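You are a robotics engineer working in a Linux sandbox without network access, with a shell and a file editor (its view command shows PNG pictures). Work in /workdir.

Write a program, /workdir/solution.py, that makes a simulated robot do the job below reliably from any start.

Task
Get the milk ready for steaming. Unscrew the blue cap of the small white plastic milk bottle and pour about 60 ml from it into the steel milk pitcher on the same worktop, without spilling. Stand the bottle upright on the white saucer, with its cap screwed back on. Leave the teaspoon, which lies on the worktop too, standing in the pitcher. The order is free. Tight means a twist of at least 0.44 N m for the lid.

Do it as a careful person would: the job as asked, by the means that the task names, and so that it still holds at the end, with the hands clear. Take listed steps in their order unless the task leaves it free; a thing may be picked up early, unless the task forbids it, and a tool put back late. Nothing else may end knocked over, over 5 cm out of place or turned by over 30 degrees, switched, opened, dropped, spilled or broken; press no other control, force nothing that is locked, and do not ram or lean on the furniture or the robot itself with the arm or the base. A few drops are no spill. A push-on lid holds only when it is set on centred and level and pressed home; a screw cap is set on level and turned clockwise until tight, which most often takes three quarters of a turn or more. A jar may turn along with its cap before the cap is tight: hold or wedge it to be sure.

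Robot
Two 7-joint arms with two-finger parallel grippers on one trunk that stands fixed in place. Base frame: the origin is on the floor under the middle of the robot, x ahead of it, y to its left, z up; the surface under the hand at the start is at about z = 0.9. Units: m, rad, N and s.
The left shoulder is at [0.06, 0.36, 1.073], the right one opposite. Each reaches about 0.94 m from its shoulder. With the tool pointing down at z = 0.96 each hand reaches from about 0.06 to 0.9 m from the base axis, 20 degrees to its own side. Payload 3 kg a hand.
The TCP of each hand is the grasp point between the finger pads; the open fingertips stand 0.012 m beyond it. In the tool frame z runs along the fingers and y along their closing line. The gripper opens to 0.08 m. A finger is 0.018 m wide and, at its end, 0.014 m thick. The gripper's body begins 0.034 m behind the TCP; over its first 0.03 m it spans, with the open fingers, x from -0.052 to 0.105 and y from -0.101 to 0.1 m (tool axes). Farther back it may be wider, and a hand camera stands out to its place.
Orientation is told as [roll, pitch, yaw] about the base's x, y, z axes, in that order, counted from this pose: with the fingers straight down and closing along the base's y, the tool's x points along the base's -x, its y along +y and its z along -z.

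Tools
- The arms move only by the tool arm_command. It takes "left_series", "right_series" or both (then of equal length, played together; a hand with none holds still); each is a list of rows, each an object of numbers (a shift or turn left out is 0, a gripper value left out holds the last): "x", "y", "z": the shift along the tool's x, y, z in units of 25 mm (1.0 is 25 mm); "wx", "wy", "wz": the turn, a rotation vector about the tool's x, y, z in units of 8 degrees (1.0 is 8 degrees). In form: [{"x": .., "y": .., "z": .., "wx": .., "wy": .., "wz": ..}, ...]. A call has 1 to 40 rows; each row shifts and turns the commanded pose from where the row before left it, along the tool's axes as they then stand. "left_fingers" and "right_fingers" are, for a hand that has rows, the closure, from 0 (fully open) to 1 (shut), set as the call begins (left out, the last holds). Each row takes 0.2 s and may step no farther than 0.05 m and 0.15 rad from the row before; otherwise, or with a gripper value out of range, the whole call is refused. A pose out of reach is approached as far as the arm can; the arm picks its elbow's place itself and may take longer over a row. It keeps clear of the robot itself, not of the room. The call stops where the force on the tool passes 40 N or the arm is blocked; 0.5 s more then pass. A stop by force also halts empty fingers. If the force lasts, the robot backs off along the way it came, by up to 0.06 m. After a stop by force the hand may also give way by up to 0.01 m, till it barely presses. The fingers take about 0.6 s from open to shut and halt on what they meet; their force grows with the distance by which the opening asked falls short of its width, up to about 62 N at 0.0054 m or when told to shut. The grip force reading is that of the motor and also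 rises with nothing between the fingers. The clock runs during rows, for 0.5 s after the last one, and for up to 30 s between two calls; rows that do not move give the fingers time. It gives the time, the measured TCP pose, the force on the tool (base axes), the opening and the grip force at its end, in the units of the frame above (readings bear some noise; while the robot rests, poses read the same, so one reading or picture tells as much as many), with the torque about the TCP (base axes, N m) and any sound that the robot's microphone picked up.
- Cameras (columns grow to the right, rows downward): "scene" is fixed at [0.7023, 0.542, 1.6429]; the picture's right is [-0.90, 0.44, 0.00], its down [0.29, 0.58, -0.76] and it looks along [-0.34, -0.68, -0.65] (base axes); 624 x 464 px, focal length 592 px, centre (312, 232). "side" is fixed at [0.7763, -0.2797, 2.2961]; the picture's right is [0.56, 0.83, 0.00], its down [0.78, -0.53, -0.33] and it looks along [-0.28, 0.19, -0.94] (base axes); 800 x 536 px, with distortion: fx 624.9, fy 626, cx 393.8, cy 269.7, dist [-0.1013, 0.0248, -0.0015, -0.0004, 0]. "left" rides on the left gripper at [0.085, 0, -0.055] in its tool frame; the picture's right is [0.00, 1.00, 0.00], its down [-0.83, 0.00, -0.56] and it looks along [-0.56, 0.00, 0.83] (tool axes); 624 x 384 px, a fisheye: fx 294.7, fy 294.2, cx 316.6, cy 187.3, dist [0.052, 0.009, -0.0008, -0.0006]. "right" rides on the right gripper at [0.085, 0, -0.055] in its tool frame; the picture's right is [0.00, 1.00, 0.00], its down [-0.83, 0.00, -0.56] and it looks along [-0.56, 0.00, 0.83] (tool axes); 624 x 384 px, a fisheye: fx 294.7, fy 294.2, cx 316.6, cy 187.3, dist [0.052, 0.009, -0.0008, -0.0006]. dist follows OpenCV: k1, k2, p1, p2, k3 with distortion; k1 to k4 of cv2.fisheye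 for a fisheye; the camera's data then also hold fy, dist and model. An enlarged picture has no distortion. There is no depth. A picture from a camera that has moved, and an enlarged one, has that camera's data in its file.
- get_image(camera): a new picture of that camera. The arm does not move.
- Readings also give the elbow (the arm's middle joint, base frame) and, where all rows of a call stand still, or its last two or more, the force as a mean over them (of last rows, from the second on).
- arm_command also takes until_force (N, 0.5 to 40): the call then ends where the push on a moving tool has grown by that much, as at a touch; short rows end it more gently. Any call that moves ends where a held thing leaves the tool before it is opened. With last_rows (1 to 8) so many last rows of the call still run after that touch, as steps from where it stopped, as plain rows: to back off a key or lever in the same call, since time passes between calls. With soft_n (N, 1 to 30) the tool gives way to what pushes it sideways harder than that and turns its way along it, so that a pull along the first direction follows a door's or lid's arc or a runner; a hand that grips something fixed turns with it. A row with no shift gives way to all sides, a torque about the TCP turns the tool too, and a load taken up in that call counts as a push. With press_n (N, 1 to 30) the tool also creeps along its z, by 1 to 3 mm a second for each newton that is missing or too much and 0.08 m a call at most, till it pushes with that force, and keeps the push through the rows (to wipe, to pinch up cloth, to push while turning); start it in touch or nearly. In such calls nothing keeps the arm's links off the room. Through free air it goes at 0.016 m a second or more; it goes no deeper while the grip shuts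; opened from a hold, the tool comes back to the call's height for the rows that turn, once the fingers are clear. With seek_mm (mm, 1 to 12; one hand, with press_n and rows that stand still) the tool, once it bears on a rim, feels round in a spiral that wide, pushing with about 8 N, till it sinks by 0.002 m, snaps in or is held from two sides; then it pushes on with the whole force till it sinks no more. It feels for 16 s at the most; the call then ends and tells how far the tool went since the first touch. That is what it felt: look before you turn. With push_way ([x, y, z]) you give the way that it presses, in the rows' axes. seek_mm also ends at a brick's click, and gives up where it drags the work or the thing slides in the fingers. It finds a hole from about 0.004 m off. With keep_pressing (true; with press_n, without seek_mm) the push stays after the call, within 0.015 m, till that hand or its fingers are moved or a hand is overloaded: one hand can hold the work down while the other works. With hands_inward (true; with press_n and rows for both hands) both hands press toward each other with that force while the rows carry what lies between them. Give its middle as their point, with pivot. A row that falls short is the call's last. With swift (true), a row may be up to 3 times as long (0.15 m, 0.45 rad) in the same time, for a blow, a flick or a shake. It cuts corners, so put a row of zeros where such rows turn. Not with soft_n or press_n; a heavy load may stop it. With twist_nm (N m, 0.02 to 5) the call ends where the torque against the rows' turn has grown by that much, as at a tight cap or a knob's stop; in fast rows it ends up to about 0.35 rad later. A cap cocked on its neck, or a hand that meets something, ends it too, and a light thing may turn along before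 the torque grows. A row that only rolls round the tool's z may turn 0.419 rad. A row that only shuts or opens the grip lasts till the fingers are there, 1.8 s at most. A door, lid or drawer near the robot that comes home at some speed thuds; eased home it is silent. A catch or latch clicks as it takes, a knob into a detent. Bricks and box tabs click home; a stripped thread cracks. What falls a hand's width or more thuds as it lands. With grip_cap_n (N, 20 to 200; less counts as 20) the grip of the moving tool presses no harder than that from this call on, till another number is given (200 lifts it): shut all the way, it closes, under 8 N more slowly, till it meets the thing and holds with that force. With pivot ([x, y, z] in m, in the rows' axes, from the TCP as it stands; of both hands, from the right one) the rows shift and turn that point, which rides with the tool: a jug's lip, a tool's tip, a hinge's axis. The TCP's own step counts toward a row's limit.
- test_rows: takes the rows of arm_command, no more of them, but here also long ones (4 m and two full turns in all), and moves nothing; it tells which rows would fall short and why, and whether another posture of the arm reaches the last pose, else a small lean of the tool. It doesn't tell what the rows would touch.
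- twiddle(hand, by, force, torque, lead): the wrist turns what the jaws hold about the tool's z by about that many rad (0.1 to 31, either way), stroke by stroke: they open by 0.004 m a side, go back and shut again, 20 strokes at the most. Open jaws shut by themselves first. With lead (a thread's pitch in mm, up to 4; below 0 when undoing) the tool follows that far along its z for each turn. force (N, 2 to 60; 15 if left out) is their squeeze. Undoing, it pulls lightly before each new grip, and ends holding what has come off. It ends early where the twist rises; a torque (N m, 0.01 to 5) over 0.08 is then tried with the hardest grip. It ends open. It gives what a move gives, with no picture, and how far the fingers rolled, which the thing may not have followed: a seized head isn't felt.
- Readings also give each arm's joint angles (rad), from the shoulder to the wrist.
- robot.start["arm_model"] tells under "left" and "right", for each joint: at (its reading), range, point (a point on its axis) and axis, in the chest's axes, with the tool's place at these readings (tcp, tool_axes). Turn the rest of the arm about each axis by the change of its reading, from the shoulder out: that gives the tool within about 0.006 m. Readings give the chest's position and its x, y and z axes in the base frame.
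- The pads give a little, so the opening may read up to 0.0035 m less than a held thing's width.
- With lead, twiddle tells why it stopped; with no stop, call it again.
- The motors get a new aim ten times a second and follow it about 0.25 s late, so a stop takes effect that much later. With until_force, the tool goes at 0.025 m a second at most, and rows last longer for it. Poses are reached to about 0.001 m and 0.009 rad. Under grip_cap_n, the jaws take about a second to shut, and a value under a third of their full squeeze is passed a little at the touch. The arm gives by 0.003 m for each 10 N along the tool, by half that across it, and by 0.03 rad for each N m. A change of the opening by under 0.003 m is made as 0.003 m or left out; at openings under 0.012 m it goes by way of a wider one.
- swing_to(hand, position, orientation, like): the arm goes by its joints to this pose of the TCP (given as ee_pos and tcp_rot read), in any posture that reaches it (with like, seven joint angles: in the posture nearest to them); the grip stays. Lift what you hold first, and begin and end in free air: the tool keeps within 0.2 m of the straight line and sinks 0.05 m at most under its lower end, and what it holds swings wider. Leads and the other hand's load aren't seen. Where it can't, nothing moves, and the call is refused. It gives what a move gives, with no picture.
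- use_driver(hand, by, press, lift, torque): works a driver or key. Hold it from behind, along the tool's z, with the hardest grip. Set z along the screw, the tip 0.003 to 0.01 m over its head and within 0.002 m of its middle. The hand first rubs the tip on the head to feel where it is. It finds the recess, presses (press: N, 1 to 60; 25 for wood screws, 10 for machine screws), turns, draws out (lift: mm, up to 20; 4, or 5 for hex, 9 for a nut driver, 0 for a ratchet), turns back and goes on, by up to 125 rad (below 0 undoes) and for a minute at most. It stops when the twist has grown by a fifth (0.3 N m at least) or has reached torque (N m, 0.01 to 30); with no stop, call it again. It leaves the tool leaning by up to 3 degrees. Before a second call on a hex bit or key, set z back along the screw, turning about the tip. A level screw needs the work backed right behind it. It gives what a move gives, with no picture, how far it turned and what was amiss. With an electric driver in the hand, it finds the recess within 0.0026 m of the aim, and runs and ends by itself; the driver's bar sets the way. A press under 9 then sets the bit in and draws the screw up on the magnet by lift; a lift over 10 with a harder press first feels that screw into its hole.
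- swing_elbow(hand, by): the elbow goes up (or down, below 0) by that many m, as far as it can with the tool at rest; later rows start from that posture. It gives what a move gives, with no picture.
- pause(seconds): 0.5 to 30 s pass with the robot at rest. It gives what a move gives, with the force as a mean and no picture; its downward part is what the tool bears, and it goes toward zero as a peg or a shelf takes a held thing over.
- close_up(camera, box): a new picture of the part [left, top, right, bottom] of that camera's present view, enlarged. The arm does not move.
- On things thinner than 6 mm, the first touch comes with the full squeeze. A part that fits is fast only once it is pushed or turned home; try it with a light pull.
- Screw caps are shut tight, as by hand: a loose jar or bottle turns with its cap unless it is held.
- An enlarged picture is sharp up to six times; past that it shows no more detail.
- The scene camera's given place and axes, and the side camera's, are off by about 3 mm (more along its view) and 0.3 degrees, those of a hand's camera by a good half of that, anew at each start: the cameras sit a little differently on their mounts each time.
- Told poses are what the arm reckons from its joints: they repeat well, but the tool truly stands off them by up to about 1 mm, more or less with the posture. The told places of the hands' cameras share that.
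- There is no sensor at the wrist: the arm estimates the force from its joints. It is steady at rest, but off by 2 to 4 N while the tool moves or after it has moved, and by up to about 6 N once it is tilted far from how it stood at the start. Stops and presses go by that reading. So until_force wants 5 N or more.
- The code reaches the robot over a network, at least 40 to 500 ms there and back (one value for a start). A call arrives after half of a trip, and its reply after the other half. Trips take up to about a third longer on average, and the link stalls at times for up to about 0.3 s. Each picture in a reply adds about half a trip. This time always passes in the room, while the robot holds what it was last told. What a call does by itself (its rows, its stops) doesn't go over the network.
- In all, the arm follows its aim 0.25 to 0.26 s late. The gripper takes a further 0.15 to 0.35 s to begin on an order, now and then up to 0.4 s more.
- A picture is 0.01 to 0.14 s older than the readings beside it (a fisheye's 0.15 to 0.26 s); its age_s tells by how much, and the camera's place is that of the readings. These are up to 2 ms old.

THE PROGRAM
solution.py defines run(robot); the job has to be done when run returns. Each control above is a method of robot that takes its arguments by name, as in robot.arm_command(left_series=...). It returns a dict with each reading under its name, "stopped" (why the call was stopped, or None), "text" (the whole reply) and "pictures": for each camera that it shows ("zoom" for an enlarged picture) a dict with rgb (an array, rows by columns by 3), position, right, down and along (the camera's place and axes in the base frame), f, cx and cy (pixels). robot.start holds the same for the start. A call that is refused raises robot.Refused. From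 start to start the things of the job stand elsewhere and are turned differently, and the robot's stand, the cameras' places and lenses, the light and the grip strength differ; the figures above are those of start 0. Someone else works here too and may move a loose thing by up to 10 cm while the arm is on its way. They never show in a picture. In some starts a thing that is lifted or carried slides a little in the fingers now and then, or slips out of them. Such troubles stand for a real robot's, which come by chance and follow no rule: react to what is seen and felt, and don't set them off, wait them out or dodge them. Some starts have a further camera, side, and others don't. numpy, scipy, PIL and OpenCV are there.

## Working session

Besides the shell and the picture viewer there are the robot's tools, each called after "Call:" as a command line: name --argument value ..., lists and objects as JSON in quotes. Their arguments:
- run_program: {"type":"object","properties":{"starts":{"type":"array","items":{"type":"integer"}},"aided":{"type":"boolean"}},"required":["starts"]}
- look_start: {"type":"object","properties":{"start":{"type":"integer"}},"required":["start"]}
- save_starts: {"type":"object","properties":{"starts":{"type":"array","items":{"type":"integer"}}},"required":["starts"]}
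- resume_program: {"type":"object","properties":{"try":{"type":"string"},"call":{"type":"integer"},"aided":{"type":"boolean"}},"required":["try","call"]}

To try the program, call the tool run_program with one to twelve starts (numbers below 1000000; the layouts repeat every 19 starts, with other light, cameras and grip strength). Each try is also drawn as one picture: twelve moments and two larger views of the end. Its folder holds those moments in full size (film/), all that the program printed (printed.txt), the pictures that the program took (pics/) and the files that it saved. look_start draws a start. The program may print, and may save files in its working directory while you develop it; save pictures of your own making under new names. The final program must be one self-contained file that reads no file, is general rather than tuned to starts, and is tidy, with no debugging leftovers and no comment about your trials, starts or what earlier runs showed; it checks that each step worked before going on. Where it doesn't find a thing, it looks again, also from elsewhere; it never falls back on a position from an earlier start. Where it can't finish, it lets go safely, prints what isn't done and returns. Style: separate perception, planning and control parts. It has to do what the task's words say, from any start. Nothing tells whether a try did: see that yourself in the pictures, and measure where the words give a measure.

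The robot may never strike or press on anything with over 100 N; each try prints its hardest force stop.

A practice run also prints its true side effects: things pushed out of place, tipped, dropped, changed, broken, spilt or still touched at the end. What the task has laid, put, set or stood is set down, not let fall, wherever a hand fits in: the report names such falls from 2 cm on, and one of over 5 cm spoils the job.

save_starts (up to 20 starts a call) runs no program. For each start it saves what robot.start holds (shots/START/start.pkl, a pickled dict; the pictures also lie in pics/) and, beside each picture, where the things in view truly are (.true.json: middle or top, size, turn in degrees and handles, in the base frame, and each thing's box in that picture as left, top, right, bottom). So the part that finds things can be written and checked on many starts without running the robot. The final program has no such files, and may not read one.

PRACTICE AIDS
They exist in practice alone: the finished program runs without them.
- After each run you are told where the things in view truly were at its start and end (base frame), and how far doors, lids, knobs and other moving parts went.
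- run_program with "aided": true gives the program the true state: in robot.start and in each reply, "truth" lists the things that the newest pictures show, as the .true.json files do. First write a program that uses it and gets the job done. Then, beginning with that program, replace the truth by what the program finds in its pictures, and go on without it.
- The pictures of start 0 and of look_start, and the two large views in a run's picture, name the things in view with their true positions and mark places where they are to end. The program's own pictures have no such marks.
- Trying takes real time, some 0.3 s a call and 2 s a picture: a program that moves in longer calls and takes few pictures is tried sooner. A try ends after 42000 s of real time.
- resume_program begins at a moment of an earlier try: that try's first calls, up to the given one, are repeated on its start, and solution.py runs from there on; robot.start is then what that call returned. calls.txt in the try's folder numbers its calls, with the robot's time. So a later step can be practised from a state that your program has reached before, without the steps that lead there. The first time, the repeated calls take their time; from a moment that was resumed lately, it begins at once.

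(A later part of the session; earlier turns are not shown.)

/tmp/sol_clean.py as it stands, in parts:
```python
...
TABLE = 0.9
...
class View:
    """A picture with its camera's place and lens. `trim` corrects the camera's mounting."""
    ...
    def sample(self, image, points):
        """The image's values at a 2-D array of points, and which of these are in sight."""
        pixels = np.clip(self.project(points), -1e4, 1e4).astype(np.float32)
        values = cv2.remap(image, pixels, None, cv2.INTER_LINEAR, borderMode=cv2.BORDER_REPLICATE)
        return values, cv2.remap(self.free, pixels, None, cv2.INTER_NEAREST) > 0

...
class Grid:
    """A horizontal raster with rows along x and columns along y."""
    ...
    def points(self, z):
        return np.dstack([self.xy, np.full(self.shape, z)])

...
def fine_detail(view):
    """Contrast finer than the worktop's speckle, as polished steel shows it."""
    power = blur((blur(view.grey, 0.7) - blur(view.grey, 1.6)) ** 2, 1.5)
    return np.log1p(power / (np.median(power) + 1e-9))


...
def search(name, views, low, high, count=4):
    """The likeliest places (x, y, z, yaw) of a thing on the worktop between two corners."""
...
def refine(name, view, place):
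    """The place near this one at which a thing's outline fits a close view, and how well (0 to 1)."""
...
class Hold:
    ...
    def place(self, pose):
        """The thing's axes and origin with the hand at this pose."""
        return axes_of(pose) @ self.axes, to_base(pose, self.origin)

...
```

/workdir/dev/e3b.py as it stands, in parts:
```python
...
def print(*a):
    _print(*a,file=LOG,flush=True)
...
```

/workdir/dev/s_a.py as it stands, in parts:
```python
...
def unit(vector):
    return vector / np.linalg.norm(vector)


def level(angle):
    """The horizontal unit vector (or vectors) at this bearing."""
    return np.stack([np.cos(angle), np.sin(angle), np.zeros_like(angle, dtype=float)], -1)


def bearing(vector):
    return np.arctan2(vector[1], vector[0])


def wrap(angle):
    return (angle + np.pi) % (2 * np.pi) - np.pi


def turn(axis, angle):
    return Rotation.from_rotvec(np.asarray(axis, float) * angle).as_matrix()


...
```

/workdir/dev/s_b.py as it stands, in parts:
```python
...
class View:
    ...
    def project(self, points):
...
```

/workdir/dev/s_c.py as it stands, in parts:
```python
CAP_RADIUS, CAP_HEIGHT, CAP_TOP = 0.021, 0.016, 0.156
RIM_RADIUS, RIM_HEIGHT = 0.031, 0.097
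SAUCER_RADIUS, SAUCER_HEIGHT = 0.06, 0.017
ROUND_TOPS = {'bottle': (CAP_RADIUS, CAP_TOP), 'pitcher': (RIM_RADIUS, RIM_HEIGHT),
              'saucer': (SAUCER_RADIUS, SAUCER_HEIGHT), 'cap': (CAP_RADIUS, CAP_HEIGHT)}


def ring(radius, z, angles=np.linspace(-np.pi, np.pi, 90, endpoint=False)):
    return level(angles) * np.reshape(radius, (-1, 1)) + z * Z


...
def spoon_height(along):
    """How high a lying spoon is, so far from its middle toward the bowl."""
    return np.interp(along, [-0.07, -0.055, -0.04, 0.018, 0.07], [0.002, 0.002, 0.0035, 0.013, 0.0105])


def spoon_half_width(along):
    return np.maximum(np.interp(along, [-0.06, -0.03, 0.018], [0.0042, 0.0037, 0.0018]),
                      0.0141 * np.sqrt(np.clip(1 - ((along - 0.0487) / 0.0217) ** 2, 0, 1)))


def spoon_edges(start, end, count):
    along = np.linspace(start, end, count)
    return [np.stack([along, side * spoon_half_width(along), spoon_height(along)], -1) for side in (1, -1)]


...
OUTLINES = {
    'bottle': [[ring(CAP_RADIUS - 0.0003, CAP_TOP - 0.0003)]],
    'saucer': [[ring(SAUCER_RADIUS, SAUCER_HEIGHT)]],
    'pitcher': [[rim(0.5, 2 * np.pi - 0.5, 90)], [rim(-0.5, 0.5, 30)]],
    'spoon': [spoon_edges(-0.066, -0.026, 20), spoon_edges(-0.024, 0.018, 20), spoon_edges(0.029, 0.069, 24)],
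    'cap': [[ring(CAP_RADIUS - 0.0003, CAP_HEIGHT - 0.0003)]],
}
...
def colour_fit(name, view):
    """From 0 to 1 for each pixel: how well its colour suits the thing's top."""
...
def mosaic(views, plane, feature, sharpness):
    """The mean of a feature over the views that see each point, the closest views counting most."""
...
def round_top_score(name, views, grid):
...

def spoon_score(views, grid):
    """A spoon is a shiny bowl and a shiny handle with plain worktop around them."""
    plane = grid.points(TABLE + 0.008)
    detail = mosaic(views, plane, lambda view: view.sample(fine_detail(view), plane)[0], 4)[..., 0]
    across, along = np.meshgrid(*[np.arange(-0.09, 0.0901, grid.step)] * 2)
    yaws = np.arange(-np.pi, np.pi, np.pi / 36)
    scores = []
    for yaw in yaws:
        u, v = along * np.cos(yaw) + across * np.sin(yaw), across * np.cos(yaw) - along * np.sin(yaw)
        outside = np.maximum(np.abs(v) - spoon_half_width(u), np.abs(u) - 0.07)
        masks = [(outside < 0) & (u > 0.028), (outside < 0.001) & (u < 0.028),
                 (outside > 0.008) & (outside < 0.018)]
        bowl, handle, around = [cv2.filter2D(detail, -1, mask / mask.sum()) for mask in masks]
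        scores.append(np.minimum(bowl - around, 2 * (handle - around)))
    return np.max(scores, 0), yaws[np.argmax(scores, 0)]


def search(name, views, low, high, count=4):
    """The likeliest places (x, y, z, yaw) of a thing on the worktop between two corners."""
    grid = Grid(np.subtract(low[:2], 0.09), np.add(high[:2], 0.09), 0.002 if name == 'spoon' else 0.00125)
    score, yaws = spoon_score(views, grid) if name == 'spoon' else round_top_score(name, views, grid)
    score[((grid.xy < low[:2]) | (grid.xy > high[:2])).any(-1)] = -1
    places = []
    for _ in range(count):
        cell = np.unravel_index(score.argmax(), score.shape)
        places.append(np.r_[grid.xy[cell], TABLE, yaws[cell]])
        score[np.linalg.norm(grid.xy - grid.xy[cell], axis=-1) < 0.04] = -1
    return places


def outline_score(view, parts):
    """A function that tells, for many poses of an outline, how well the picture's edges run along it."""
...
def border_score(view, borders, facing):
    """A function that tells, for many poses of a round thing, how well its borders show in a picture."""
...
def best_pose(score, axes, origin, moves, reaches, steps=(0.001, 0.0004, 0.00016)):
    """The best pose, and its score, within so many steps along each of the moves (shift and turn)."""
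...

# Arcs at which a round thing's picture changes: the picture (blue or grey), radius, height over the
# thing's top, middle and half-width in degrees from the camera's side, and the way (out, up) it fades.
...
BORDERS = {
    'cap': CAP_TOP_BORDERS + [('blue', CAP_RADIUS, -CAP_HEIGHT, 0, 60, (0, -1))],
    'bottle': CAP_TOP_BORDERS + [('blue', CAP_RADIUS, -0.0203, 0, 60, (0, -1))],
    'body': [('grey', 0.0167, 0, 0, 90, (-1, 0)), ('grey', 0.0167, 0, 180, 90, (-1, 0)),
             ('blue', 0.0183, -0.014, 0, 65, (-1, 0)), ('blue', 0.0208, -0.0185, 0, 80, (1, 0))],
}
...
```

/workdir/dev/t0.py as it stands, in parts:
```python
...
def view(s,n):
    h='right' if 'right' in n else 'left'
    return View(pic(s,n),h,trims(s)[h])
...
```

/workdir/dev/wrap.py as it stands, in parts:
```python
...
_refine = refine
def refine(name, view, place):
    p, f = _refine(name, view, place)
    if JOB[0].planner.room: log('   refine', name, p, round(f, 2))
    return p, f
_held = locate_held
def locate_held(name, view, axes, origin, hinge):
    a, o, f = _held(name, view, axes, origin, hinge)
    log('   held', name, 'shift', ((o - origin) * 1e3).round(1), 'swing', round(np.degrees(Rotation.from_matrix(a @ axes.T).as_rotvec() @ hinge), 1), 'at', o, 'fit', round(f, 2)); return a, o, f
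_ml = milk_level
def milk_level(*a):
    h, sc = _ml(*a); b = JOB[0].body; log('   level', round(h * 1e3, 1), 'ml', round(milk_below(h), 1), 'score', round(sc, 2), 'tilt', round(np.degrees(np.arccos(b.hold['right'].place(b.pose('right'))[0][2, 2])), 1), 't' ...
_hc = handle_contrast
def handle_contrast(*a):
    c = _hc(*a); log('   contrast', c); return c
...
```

View /workdir/dev/out/a.png

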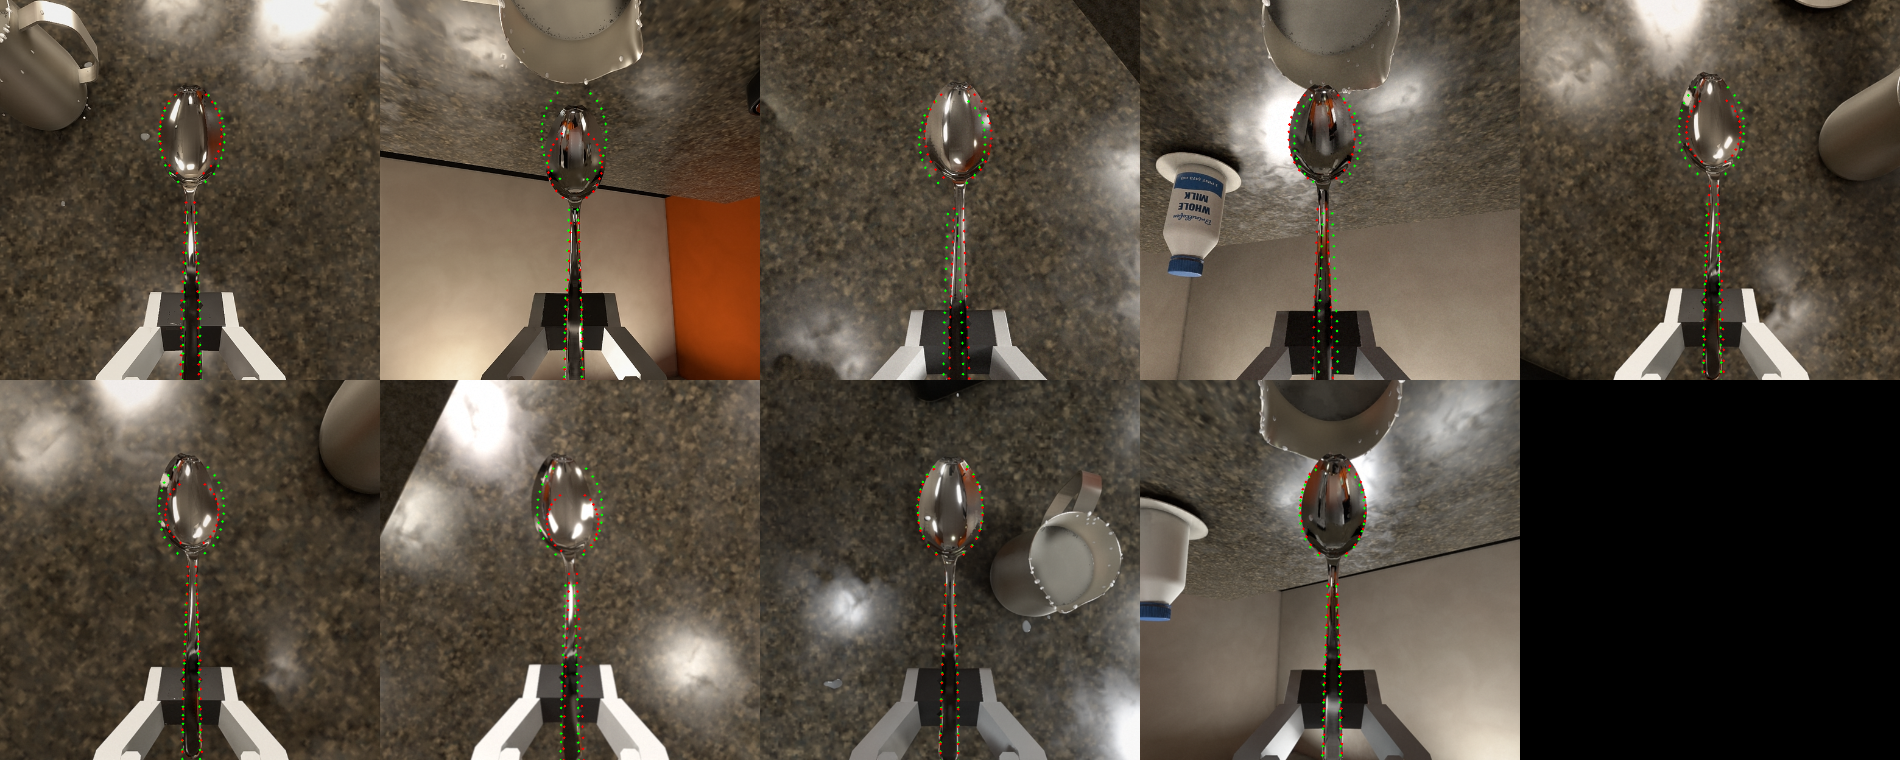

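```bash
cd /workdir/dev && for f in ../runs/016_*/log.txt; do python3 - $f <<'E'
import sys,re
L=[l.split() for l in open(sys.argv[1]) if l.startswith('   level')]
if L:
    v0=float(L[0][3]); print(sys.argv[1][17:19],' '.join(f"{float(l[3])-v0:.0f}@{float(l[7]):.0f}/{float(l[9])-float(L[0][9]):.0f}" for l in L if float(l[3])-v0>18))
E
done; cat ../runs/016_start45/printed.txt | head; ls ../runs/016_start45 | grep -v "^v"
```

```text
38 30@79/26 41@80/28 56@64/32 56@22/36
39 23@77/19 31@78/20 42@78/21 54@62/25 56@78/27 60@78/28 62@62/30 59@19/33
40 24@72/16 35@72/18 45@74/19 56@58/23 53@20/26
41 21@75/19 40@77/21 50@61/24 52@76/26 58@77/28 62@61/30 62@20/33
44 25@63/10 34@65/12 40@66/13 51@67/14 56@52/17 55@19/19
45 21@67/12 30@69/14 40@70/15 51@71/16 55@55/19 57@71/21 61@55/24 61@20/27
46 24@62/9 32@64/10 42@66/12 50@67/13 57@51/16 58@20/19
49 24@74/20 35@76/21 46@76/23 56@60/26 54@19/30
52 20@75/15 26@76/16 33@76/17 45@77/18 52@62/21 53@77/23 57@77/24 60@62/26 63@19/29
54 25@69/15 36@70/16 46@71/18 57@55/22 56@20/25
55 24@65/11 32@67/12 43@68/14 53@52/17 55@68/19 58@68/21 58@53/23 61@20/26
56 23@75/19 33@75/20 41@76/22 50@76/23 56@61/26
calls.txt
film
film.png
log.txt
pics
printed.txt
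room.pkl
solution.py
```

```bash
cd /workdir/dev && cat > sp2.py <<'E'
import pickle,glob,sys,numpy as np
sys.path.insert(0,'/tmp'); from sol_clean import *
import sol_clean as S
np.set_printoptions(precision=3,suppress=True,linewidth=200)
def load(f):
    d=pickle.load(open(f,'rb')); v=View(d['pic'],d['hand'],d['trim']); v.free=np.unpackbits(d['free'])[:v.free.size].reshape(v.free.shape); return d,v
tiles=[]
for n in (172,189,197):
    d,v=load(f'/workdir/runs/016_start49/v{n}.pkl'); last=d['places']['spoon']
    print(n,d['truth']['teaspoon']['centre'],d['truth']['teaspoon']['yaw'],[g for g in search('spoon',[v],last-.14,last+.14,3)])
    grid=Grid((.48,.15),(.72,.42),.001); plane=grid.points(TABLE+.008)
    det=v.sample(fine_detail(v),plane)[0]; g=v.sample(v.grey,plane)[0]
    tiles.append(np.vstack([np.clip(det*70,0,255),np.clip((g-2.5)*90,0,255)]))
cv2.imwrite('out/a.png',cv2.resize(np.hstack(tiles).astype(np.uint8),None,fx=1.5,fy=1.5))
for n in (174,191):
    d,v=load(f'/workdir/runs/016_start49/v{n}.pkl')
    for yaw in (2.85,2.85-np.pi): print(refine('spoon',v,np.array([.593,.299,.9,yaw])))
E
python3 sp2.py
```

```text
172 [0.59, 0.298, 0.907] -14.0 [array([0.591, 0.299, 0.9  , 2.88 ]), array([ 0.515,  0.309,  0.9  , -0.175]), array([0.631, 0.289, 0.9  , 2.88 ])]
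189 [0.59, 0.298, 0.907] -14.0 [array([0.593, 0.301, 0.9  , 2.967]), array([ 0.517,  0.313,  0.9  , -0.175]), array([0.633, 0.291, 0.9  , 2.967])]
197 [0.59, 0.298, 0.907] -14.0 [array([0.603, 0.299, 0.9  , 3.054]), array([ 0.533,  0.307,  0.9  , -0.175]), array([ 0.515,  0.343,  0.9  , -0.96 ])]
(array([0.593, 0.298, 0.9  , 2.827]), np.float64(0.30839728494477914))
(array([ 0.591,  0.299,  0.9  , -0.195]), np.float64(0.39025204932765506))
(array([0.598, 0.297, 0.9  , 2.785]), np.float64(0.29641417364423217))
(array([ 0.587,  0.299,  0.9  , -0.215]), np.float64(0.44780170515587486))
```

View /workdir/dev/out/a.png

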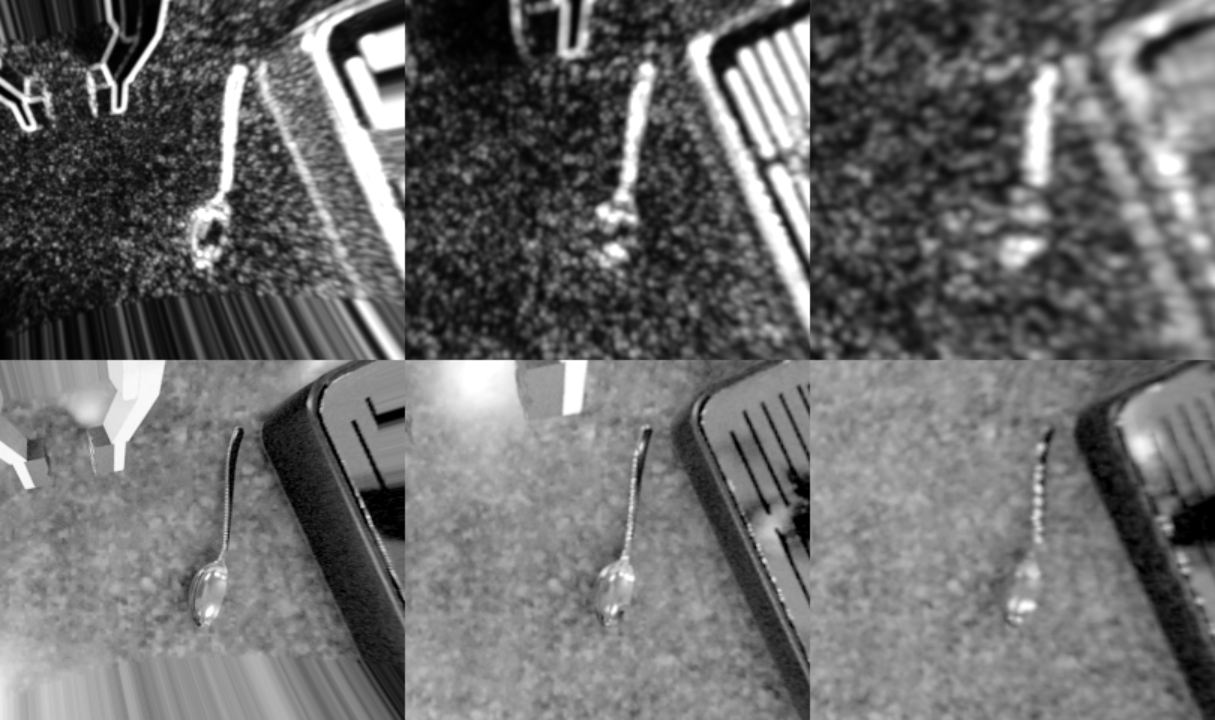

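```bash
cd /workdir/dev && mkdir -p bak3 && cp s_?.py wrap.py bak3/ && python3 - <<'E'
import re
s=open('s_c.py').read()
def rep(a,b,n=1):
    global s
    assert s.count(a)>=1,a
    s=s.replace(a,b) if n==0 else s.replace(a,b,n)
rep('''CAP_RADIUS, CAP_HEIGHT, CAP_TOP = 0.021, 0.016, 0.156
''','''CAP_RADIUS, CAP_HEIGHT, CAP_TOP = 0.021, 0.016, 0.156
BOTTLE_RADIUS, BOTTLE_HEIGHT, LIP_RADIUS = 0.036, 0.153, 0.018
BOTTLE_PROFILE = ([0, 0.1, 0.112, 0.123, 0.133, 0.139, 0.14, BOTTLE_HEIGHT],
                  [BOTTLE_RADIUS, BOTTLE_RADIUS, 0.033, 0.027, CAP_RADIUS, CAP_RADIUS, LIP_RADIUS, LIP_RADIUS])
SPOON_TIP = np.array([0.07, 0, 0.0105])
''')
rep('''def spoon_edges(start, end, count):
    along = np.linspace(start, end, count)
    return [np.stack([along, side * spoon_half_width(along), spoon_height(along)], -1) for side in (1, -1)]
''','''def bottle_half_width(along):
    """The radius of the closed bottle, so far from its middle toward the cap."""
    return np.maximum(np.interp(along + CAP_TOP / 2, *BOTTLE_PROFILE), CAP_RADIUS)


def flanks(half_width, height, *stretches):
    """Both sides of each stretch of a long thing that lies along x."""
    return [[np.stack([along, side * half_width(along), height(along)], -1) for side in (1, -1)]
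            for along in (np.linspace(*stretch, 22) for stretch in stretches)]
''')
rep('''    'spoon': [spoon_edges(-0.066, -0.026, 20), spoon_edges(-0.024, 0.018, 20), spoon_edges(0.029, 0.069, 24)],
''','''    'spoon': flanks(spoon_half_width, spoon_height, (-0.066, -0.026), (-0.024, 0.018), (0.029, 0.069)),
    'lying bottle': flanks(bottle_half_width, lambda along: np.full_like(along, BOTTLE_RADIUS),
                           (-0.07, 0.02), (0.026, 0.052), (0.058, 0.076)),
''')
a=s.index('def spoon_score'); b=s.index('def search')
s=s[:a]+'''def mean_over(mask, image):
    return cv2.filter2D(image, -1, mask / mask.sum())


def spoon_fit(detail, along, across):
    """A spoon is a shiny bowl and a shiny handle with plain worktop around them."""
    outside = np.maximum(np.abs(across) - spoon_half_width(along), np.abs(along) - 0.07)
    bowl, handle, around = [mean_over(mask, detail[..., 0]) for mask in (
        (outside < 0) & (along > 0.028), (outside < 0.001) & (along < 0.028), (outside > 0.008) & (outside < 0.018))]
    return np.minimum(bowl - around, 2 * (handle - around))


def lying_bottle_fit(colours, along, across):
    """A lying bottle is a blue cap on a white body with darker worktop around them."""
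    outside = np.maximum(np.abs(across) - bottle_half_width(along), np.abs(along) - CAP_TOP / 2)
    cap, around = (outside < 0) & (along > 0.056), (outside > 0.002) & (outside < 0.01) & (along > 0)
    blue, white = colours[..., 0], colours[..., 1]
    return (mean_over(cap, blue) * (1 - mean_over((outside > 0.002) & (outside < 0.008) & (along > 0.056), blue))
            * (mean_over((outside < 0) & (along < 0.055), white) - 0.5 * mean_over(around, white)))


def long_thing_score(name, views, grid):
    """For each cell, how well a long thing fits there when turned best, and that turn."""
    height, feature, fit = {
        'spoon': (0.008, fine_detail, spoon_fit),
        'lying bottle': (BOTTLE_RADIUS, lambda view: np.dstack([colour_fit('cap', view), colour_fit('saucer', view)]),
                         lying_bottle_fit)}[name]
    plane = grid.points(TABLE + height)
    image = mosaic(views, plane, lambda view: view.sample(feature(view), plane)[0], 4)
    y, x = np.meshgrid(*[np.arange(-0.09, 0.0901, grid.step)] * 2)
    yaws = np.arange(-np.pi, np.pi, np.pi / 36)
    scores = [fit(image, x * np.cos(yaw) + y * np.sin(yaw), y * np.cos(yaw) - x * np.sin(yaw)) for yaw in yaws]
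    return np.max(scores, 0), yaws[np.argmax(scores, 0)]


'''+s[b:]
rep('''0.002 if name == 'spoon' else 0.00125)
    score, yaws = spoon_score(views, grid) if name == 'spoon' else round_top_score(name, views, grid)''','''0.00125 if name in ROUND_TOPS else 0.002)
    score, yaws = (round_top_score if name in ROUND_TOPS else long_thing_score)(name, views, grid)''')
a=s.index('def refine'); b=s.index('# Arcs at which')
s=s[:a]+'''def refine(name, view, place):
    """The place near this one at which a thing's outline fits a close view, and how well (0 to 1)."""
    parts, long = OUTLINES[name], name not in ROUND_TOPS
    score, moves = outline_score(view, parts[:1] if name == 'pitcher' else parts), np.diag([1, 1, 0, 0, 0, 20])[[0, 1, 5]]
    axes, origin, fit = max((best_pose(score, turn(Z, place[3] + flip), place[:3], moves, [7, 7, 5 * long])
                             for flip in (0, np.pi)[:1 + long]), key=lambda found: found[2])
    if name == 'pitcher':
        axes, origin, fit = best_pose(outline_score(view, parts), axes, origin, moves[2:], [157], [0.001])
    colour, seen = view.sample(colour_fit(name, view), origin + parts[0][0][None] * [0.8, 0.8, 1])
    return np.r_[origin, bearing(axes[:, 0])], fit * (colour * seen).sum() / max(seen.sum(), 1)


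'''+s[b:]
a=s.index("    'body': [('grey'"); b=s.index('def handle_contrast')
s=s[:a]+'''    'body': [('grey', 0.0164, 0, 0, 90, (-1, 0)), ('grey', 0.0164, 0, 180, 90, (-1, 0)),
             ('blue', 0.018, -0.014, 0, 65, (-1, 0)), ('blue', 0.0205, -0.0185, 0, 80, (1, 0))],
}


def cap_shows(view, lip):
    """Whether the bottle's mouth is covered by the blue cap."""
    return np.median(view.sample(view.blue, lip + ring(0.008, 0)[None])[0]) > 0.12


def locate_held(name, view, axes, origin, hinge):
    """The pose near this one of a round thing that may have slid and swung about the fingers' closing line."""
    if name == 'body' and cap_shows(view, origin):
        axes, top, fit = locate_held('bottle', view, axes, origin, hinge)
        return axes, top - (CAP_TOP - BOTTLE_HEIGHT) * axes[:, 2], fit
    sight = unit(origin - view.position)
    across = unit(np.cross(sight, hinge))
    depth = 25 * np.linalg.norm(origin - view.position)
    moves = np.vstack([np.c_[[across, np.cross(sight, across), depth * sight], np.zeros((3, 3))],
                       np.r_[0, 0, 0, 40 * hinge]])
    score = border_score(view, BORDERS[name], bearing(-sight @ axes))
    axes, origin, _ = best_pose(score, axes, origin, moves, [12, 12, 4, 0], [0.001])
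    return best_pose(score, axes, origin, moves, [3, 3, 2, 4], [0.001, 0.0004, 0.00016, 0.00006])


'''+s[b:]
open('s_c.py','w').write(s)
E
cat s_a.py s_b.py s_c.py > /tmp/perc.py; cat > sp3.py <<'E'
import pickle,glob,sys,numpy as np
sys.path.insert(0,'/tmp'); from perc import *
np.set_printoptions(precision=3,suppress=True,linewidth=200)
def load(f):
    d=pickle.load(open(f,'rb')); v=View(d['pic'],d['hand'],d['trim']); v.free=np.unpackbits(d['free'])[:v.free.size].reshape(v.free.shape); return d,v
for run,lo in (('016_start39',160),('016_start40',130)):
  k=0
  for f in sorted(glob.glob(f'/workdir/runs/{run}/v*.pkl')):
    if int(f[-7:-4])<lo: continue
    d,v=load(f); T=d['truth']['milk bottle']; L=np.array(d['truth']['lid']['centre']); c=np.array(T['centre']); yaw=bearing(L-c); mid=L-0.07*level(yaw)
    px=v.project(mid)
    if not (20<px[0]<v.grey.shape[1]-20 and 20<px[1]<v.grey.shape[0]-20): continue
    k+=1
    if k%3 or k>36: continue
    G=search('lying bottle',[v],mid-.12,mid+.16,2); out=[]
    for g in G:
        p,fit=refine('lying bottle',v,g); R=turn(Z,-yaw)
        out.append(f'guess {(R@(g[:3]-mid))[:2]*1e3} {wrap(g[3]-yaw):.2f} -> {(R@(p[:3]-mid))[:2]*1e3} {wrap(p[3]-yaw):.2f} fit {fit:.2f}')
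    print(f[-7:-4],v.picture.get('model','zoom')[:4],round(np.linalg.norm(v.position-mid),2),out[0],'| 2nd',out[1][-8:])
E
python3 sp3.py
```

```text
169 fish 0.34 guess [ 8.088 -3.819] 0.06 -> [ 0.562 -2.204] 0.01 fit 0.55 | 2nd fit 0.09
178 zoom 0.33 guess [ 3.707 -4.718] 0.06 -> [-0.281 -3.527] 0.02 fit 0.46 | 2nd fit 0.25
191 zoom 0.33 guess [ 1.797 -8.762] 0.06 -> [-2.725 -3.718] 0.01 fit 0.58 | 2nd fit 0.24
246 fish 0.43 guess [ 5.617 -0.674] -0.03 -> [ 1.51  -4.511] 0.04 fit 0.59 | 2nd fit 0.08
262 fish 0.28 guess [ 9.323 -5.392] 0.06 -> [ 2.593 -4.271] 0.03 fit 0.49 | 2nd fit 0.09
275 fish 0.33 guess [ 2.808 -0.337] -0.03 -> [-1.215 -1.82 ] 0.01 fit 0.74 | 2nd fit 0.17
289 fish 0.33 guess [ 2.808 -0.337] -0.03 -> [-0.33 -2.04] 0.01 fit 0.72 | 2nd fit 0.09
296 fish 0.39 guess [9.997 0.225] -0.12 -> [2.388 0.91 ] -0.08 fit 0.37 | 2nd fit 0.03
353 zoom 0.44 guess [-61.22    0.225] -0.21 -> [-52.69  -2.28] -0.24 fit 0.17 | 2nd fit 0.13
373 fish 0.33 guess [ 2.808 -0.337] -0.03 -> [-0.941 -1.91 ] 0.01 fit 0.73 | 2nd fit 0.17
387 fish 0.33 guess [ 0.899 -4.381] 0.06 -> [-1.076 -1.609] 0.01 fit 0.72 | 2nd fit 0.09
394 fish 0.39 guess [9.997 0.225] -0.12 -> [2.64  1.108] -0.08 fit 0.37 | 2nd fit 0.04
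163 fish 0.34 guess [-0.361 -2.805] 0.05 -> [-1.992 -1.74 ] 0.01 fit 0.70 | 2nd fit 0.05
166 zoom 0.34 guess [-1.944 -4.027] 0.05 -> [-2.764 -2.639] 0.02 fit 0.45 | 2nd fit 0.03
214 zoom 0.4 guess [6.333 4.888] -2.75 -> [8.733 3.154] -2.81 fit 0.16 | 2nd fit 0.10
246 zoom 0.32 guess [-5.749 10.721] -2.48 -> [-11.443   9.914] -2.59 fit 0.09 | 2nd fit 0.11
258 zoom 0.34 guess [-0.  0.] -2.83 -> [-7.622  3.262] -2.80 fit 0.15 | 2nd fit 0.09
261 zoom 0.34 guess [-1.944 -4.027] 0.05 -> [-2.695 -1.222] 0.00 fit 0.44 | 2nd fit 0.05
309 zoom 0.4 guess [0.361 2.805] -0.04 -> [-1.515  0.195] 0.00 fit 0.39 | 2nd fit 0.07
350 fish 0.34 guess [-0.361 -2.805] 0.05 -> [-2.497 -1.675] 0.01 fit 0.72 | 2nd fit 0.05
353 zoom 0.34 guess [-1.944 -4.027] 0.05 -> [-3.402 -2.728] 0.02 fit 0.46 | 2nd fit 0.05
402 zoom 0.4 guess [0.361 2.805] -0.04 -> [-2.541 -0.243] -0.01 fit 0.38 | 2nd fit 0.07
443 fish 0.34 guess [-0.361 -2.805] 0.05 -> [-2.568 -1.78 ] 0.01 fit 0.69 | 2nd fit 0.05
446 zoom 0.34 guess [-1.944 -4.027] 0.05 -> [-3.451 -2.664] 0.02 fit 0.46 | 2nd fit 0.06
```

```bash
cd /workdir/dev && wc -l s_*.py wrap.py && cat s_a.py
```

```text
  114 s_a.py
  175 s_b.py
  283 s_c.py
  395 s_d.py
  137 s_e.py
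  534 s_f.py
   88 wrap.py
 1726 total
"""Get the milk ready for steaming.

The left hand lifts the bottle by its cap and the right hand takes its body. The left hand unscrews
the cap and watches the level in the pitcher while the right hand pours. The cap is screwed on again,
the bottle is stood on the saucer and the teaspoon is stood in the pitcher.

Parts: geometry, perception (pictures to places), planning (places to poses), control (poses to
motion) and the job, which strings them together. Units are m, rad, N and ml, in the base frame.
"""
import itertools

import cv2
import numpy as np
from scipy.optimize import least_squares
from scipy.spatial.distance import cdist
from scipy.spatial.transform import Rotation

# ======================================================================================= geometry

X, Y, Z = np.eye(3)
DOWN = np.diag([-1.0, 1.0, -1.0])
HANDS = ('left', 'right')
TABLE = 0.9
CAMERA = np.array([0.085, 0, -0.055])


def unit(vector):
    return vector / np.linalg.norm(vector)


def level(angle):
    """The horizontal unit vector (or vectors) at this bearing."""
    return np.stack([np.cos(angle), np.sin(angle), np.zeros_like(angle, dtype=float)], -1)


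def bearing(vector):
    return np.arctan2(vector[1], vector[0])


def wrap(angle):
    return (angle + np.pi) % (2 * np.pi) - np.pi


def turn(axis, angle):
    return Rotation.from_rotvec(np.asarray(axis, float) * angle).as_matrix()


def at_height(point, z):
    return np.array([point[0], point[1], z])


def apart(first, second):
    """The distance between two points as seen from above."""
    return np.hypot(first[0] - second[0], first[1] - second[1])


def pose_at(position, heading=0.0, pitch=0.0, roll=0.0):
    """A tool pose as six numbers that can be blended: position, heading and tilt.

    With no tilt the fingers point down and the camera looks along the heading; pitch swings the
    fingers that way too."""
    return np.r_[position, heading, roll, -pitch]


def axes_of(pose):
    return turn(Z, pose[3]) @ turn([pose[4], pose[5], 0], 1.0) @ DOWN


def pose_of(position, axes, heading_near):
    _, _, z, w = Rotation.from_matrix(axes @ DOWN).as_quat()
    heading = heading_near + wrap(2 * np.arctan2(z, w) - heading_near)
    return np.r_[position, heading, Rotation.from_matrix(turn(Z, -heading) @ axes @ DOWN).as_rotvec()[:2]]


def shifted(pose, shift):
    return pose + np.r_[shift, 0, 0, 0]


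def to_base(pose, local):
    return pose[:3] + local @ axes_of(pose).T


def to_tool(pose, point):
    return (point - pose[:3]) @ axes_of(pose)


def steps_between(first, second, stride, swing):
    change = second - first
    angle = abs(change[3]) + np.linalg.norm(change[4:])
    return max(1, int(np.ceil(max(np.linalg.norm(change[:3]) / stride, angle / swing))))


def balls_at(pose, balls):
    """Balls (x, y, z, radius) that ride with the tool, in the base frame."""
    return np.c_[to_base(pose, balls[:, :3]), balls[:, 3]]


def other(hand):
    return HANDS[hand == 'left']


def finger_balls(gap):
    return np.array([(0, side * (gap / 2 + out), z, radius) for side in (1, -1)
                     for out, z, radius in ((0.007, 0.004, 0.011), (0.009, -0.008, 0.012),
                                            (0.016, -0.02, 0.012), (0.02, -0.031, 0.012))])


HAND_BALLS = np.array(
    [(0, y, -0.056, 0.025) for y in np.linspace(-0.08, 0.08, 7)]
    + [(0, y, -0.088, 0.033) for y in np.linspace(-0.072, 0.072, 5)]
    + [(-0.035, 0, -0.07, 0.026), (0.055, 0, -0.09, 0.015), (0.092, 0, -0.066, 0.026),
       (0, 0.06, -0.125, 0.04), (0, -0.06, -0.125, 0.04), (0, 0, -0.14, 0.05), (0, 0, -0.2, 0.055)])
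```

```bash
cd /workdir/dev && cat s_b.py
```

```text
# ===================================================================================== perception

def blur(image, sigma):
    return cv2.GaussianBlur(image, (0, 0), sigma)


class View:
    """A picture with its camera's place and lens. `trim` corrects the camera's mounting."""

    def __init__(self, picture, camera, trim):
        self.picture, self.camera = picture, camera
        self.mount(trim)
        rgb = picture['rgb'].astype(np.float32)
        self.grey = np.log(rgb.mean(2) + 10)
        self.blue = (rgb[..., 2] - rgb[..., 0]) / (rgb[..., 2] + rgb[..., 0] + 20)
        self.free = np.zeros(self.grey.shape, np.uint8)
        self.free[2:-2, 2:-2] = 1

    def mount(self, trim):
        axes = np.array([self.picture[key] for key in ('right', 'down', 'along')], float).T
        self.position = np.asarray(self.picture['position'], float) + axes @ trim[:3]
        self.axes = axes @ turn(trim[3:], 1.0)

    def hide(self, balls):
        """Leaves out the parts of the picture that these balls (x, y, z, radius) cover."""
        for ball in balls:
            way = ball[:3] - self.position
            reach = np.linalg.norm(way)
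            if reach > 1.1 * ball[3] and way @ self.axes[:, 2] > ball[3] * (self.picture.get('model') != 'fisheye'):
                across = unit(np.cross(way, self.axes[:, 2] + 0.01 * self.axes[:, 0]))
                circle = level(np.arange(0, 2 * np.pi, 0.3))[:, :2] @ [across, np.cross(way / reach, across)]
                edge = self.project(ball[:3] + circle * ball[3] / np.sqrt(1 - (ball[3] / reach) ** 2))
                cv2.fillPoly(self.free, [np.clip(edge, -1e4, 1e4).astype(np.int32)], 0)
        return self

    def project(self, points):
        lens = self.picture
        x, y, z = np.moveaxis((points - self.position) @ self.axes, -1, 0)
        if lens.get('model') == 'fisheye':
            radius = np.hypot(x, y)
            angle = np.arctan2(radius, z)
            scale = angle * np.polyval([*lens['dist'][::-1], 1.0], angle ** 2) / np.maximum(radius, 1e-9)
        else:
            scale = 1 / np.maximum(z, 1e-6)
        return np.stack([lens['cx'] + lens['f'] * x * scale,
                         lens['cy'] + lens.get('fy', lens['f']) * y * scale], -1)

    def sample(self, image, points):
        """The image's values at a 2-D array of points, and which of these are in sight."""
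        pixels = np.clip(self.project(points), -1e4, 1e4).astype(np.float32)
        values = cv2.remap(image, pixels, None, cv2.INTER_LINEAR, borderMode=cv2.BORDER_REPLICATE)
        return values, cv2.remap(self.free, pixels, None, cv2.INTER_NEAREST) > 0

    def pixel_size(self, point):
        return np.linalg.norm(point - self.position) / self.picture['f']


class Grid:
    """A horizontal raster with rows along x and columns along y."""

    def __init__(self, low, high, step):
        self.low, self.step = np.array(low[:2], float), step
        self.xy = np.stack(np.meshgrid(*[np.arange(a, b, step) for a, b in zip(low[:2], high)],
                                       indexing='ij'), -1)
        self.shape = self.xy.shape[:2]

    def points(self, z):
        return np.dstack([self.xy, np.full(self.shape, z)])

    def cells(self, points):
        index = np.rint((points[..., :2] - self.low) / self.step).astype(int)
        return tuple(np.moveaxis(np.clip(index, 0, np.array(self.shape) - 1), -1, 0))


WORKTOP = Grid((0.2, -0.7), (1.1, 0.6), 0.0015)


def grain(view):
    """The worktop's speckle as this view would show it from straight above, at unit contrast."""
    flat, inside = view.sample(view.grey, WORKTOP.points(TABLE))
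    band = blur(flat, 1.2) - blur(flat, 4)
    return band / np.sqrt(blur(band * band, 4) + 1e-4) * cv2.erode(inside.astype(np.uint8), np.ones((7, 7)))


def match_grain(first, second, half=14, reach=7):
    """Pairs of raster cells at which two grain images show the same patch."""
    pairs = []
    edge = half + reach
    for row, col in itertools.product(*[range(edge, size - edge, 3 * half) for size in first.shape]):
        patch = first[row - half:row + half + 1, col - half:col + half + 1]
        window = second[row - edge:row + edge + 1, col - edge:col + edge + 1]
        if not (patch.all() and window.all()):
            continue
        score = cv2.matchTemplate(window, patch, cv2.TM_CCOEFF_NORMED)
        i, j = np.unravel_index(score.argmax(), score.shape)
        if score[i, j] > 0.6 and 0 < i < 2 * reach and 0 < j < 2 * reach:
            shift = [i + vertex(*score[i - 1:i + 2, j]), j + vertex(*score[i, j - 1:j + 2])]
            pairs.append([(row, col), np.add((row, col), shift) - reach])
    return np.reshape(pairs, (-1, 2, 2))


def vertex(before, peak, after):
    """Where, from -0.5 to 0.5, the parabola through three samples peaks."""
    return np.clip(0.5 * (after - before) / np.maximum(2 * peak - before - after, 1e-9), -0.5, 0.5)


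def calibrate(views):
    """The mounting error of each hand camera, from patches of the worktop seen in several views."""
    grains = [grain(view) for view in views]
    owners, spots = [], []
    for i, j in itertools.combinations(range(len(views)), 2):
        pairs = match_grain(grains[i], grains[j])
        owners += [(i, j)] * len(pairs)
        spots += list(WORKTOP.low + pairs * WORKTOP.step)
    if len(spots) < 50:
        return {hand: np.zeros(6) for hand in HANDS}
    owners = np.array(owners)
    spots = np.dstack([spots, np.full(owners.shape, TABLE)])
    spread = np.r_[np.tile([0.002] * 3 + [0.003] * 3, 2), np.tile([0.0003] * 3 + [0.0005] * 3, len(views))]
    rays = spots - np.array([view.position for view in views])[owners]

    def misfit(scaled):
        errors = (scaled * spread).reshape(-1, 6)
        origins, turns = [], []
        for view, own in zip(views, errors[2:]):
            trim = errors[HANDS.index(view.camera)] + own
            origins.append(view.position + view.axes @ trim[:3])
            turns.append(view.axes @ trim[3:])
        origin, ray = np.array(origins)[owners], rays + np.cross(np.array(turns)[owners], rays)
        hit = origin[..., :2] + ray[..., :2] * (TABLE - origin[..., 2:]) / ray[..., 2:]
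        gap = (hit[:, 0] - hit[:, 1]).ravel() / 0.0005
        return np.r_[gap / (1 + gap ** 2) ** 0.25, scaled]

    errors = least_squares(misfit, np.zeros(len(spread))).x * spread
    return dict(zip(HANDS, errors[:12].reshape(2, 6)))


def disc(radius):
    size = 2 * int(radius / WORKTOP.step) + 1
    return cv2.getStructuringElement(cv2.MORPH_ELLIPSE, (size, size))


def bare_worktop(views):
    """The cells of the worktop at which two views from well apart show the same speckle."""
    grains = [grain(view) for view in views]
    power = [blur(image * image, 6) + 0.1 for image in grains]
    agreement = np.zeros(WORKTOP.shape, np.float32)
    for i, j in itertools.combinations(range(len(views)), 2):
        if np.linalg.norm(views[i].position - views[j].position) > 0.1:
            agreement = np.maximum(agreement, blur(grains[i] * grains[j], 6) / np.sqrt(power[i] * power[j]))
    return agreement > 0.55


def worktop_span(bare):
    """The x of the worktop's front and back edge."""
    central = np.abs(WORKTOP.xy[0, :, 1]) < 0.25
    breaks = np.flatnonzero(np.r_[True, bare[1:-1, central].mean(1) < 0.4, True])
    longest = np.diff(breaks).argmax()
    return WORKTOP.xy[breaks[longest:longest + 2], 0, 0]


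def map_worktop(bare, places):
    """Two maps of distances, the given places left aside: to anything that isn't bare worktop, and
    to the clutter at its sides."""
    taken = cv2.morphologyEx(1 - bare.astype(np.uint8), cv2.MORPH_CLOSE, disc(0.018))
    taken = cv2.morphologyEx(taken, cv2.MORPH_OPEN, disc(0.013))
    for place in places:
        taken[np.linalg.norm(WORKTOP.xy - place[:2], axis=-1) < 0.07] = 0
    front, back = worktop_span(bare)
    x = WORKTOP.xy[..., 0]
    taken[x < front] = 1
    _, labels = cv2.connectedComponents(taken * ((x > front + 0.025) & (x < back - 0.025)))
    clutter = np.isin(labels, labels[:, [0, -1]]) & (labels > 0)
    return [cv2.distanceTransform(1 - mask.astype(np.uint8), cv2.DIST_L2, 5) * WORKTOP.step
            for mask in (taken, clutter)]
```

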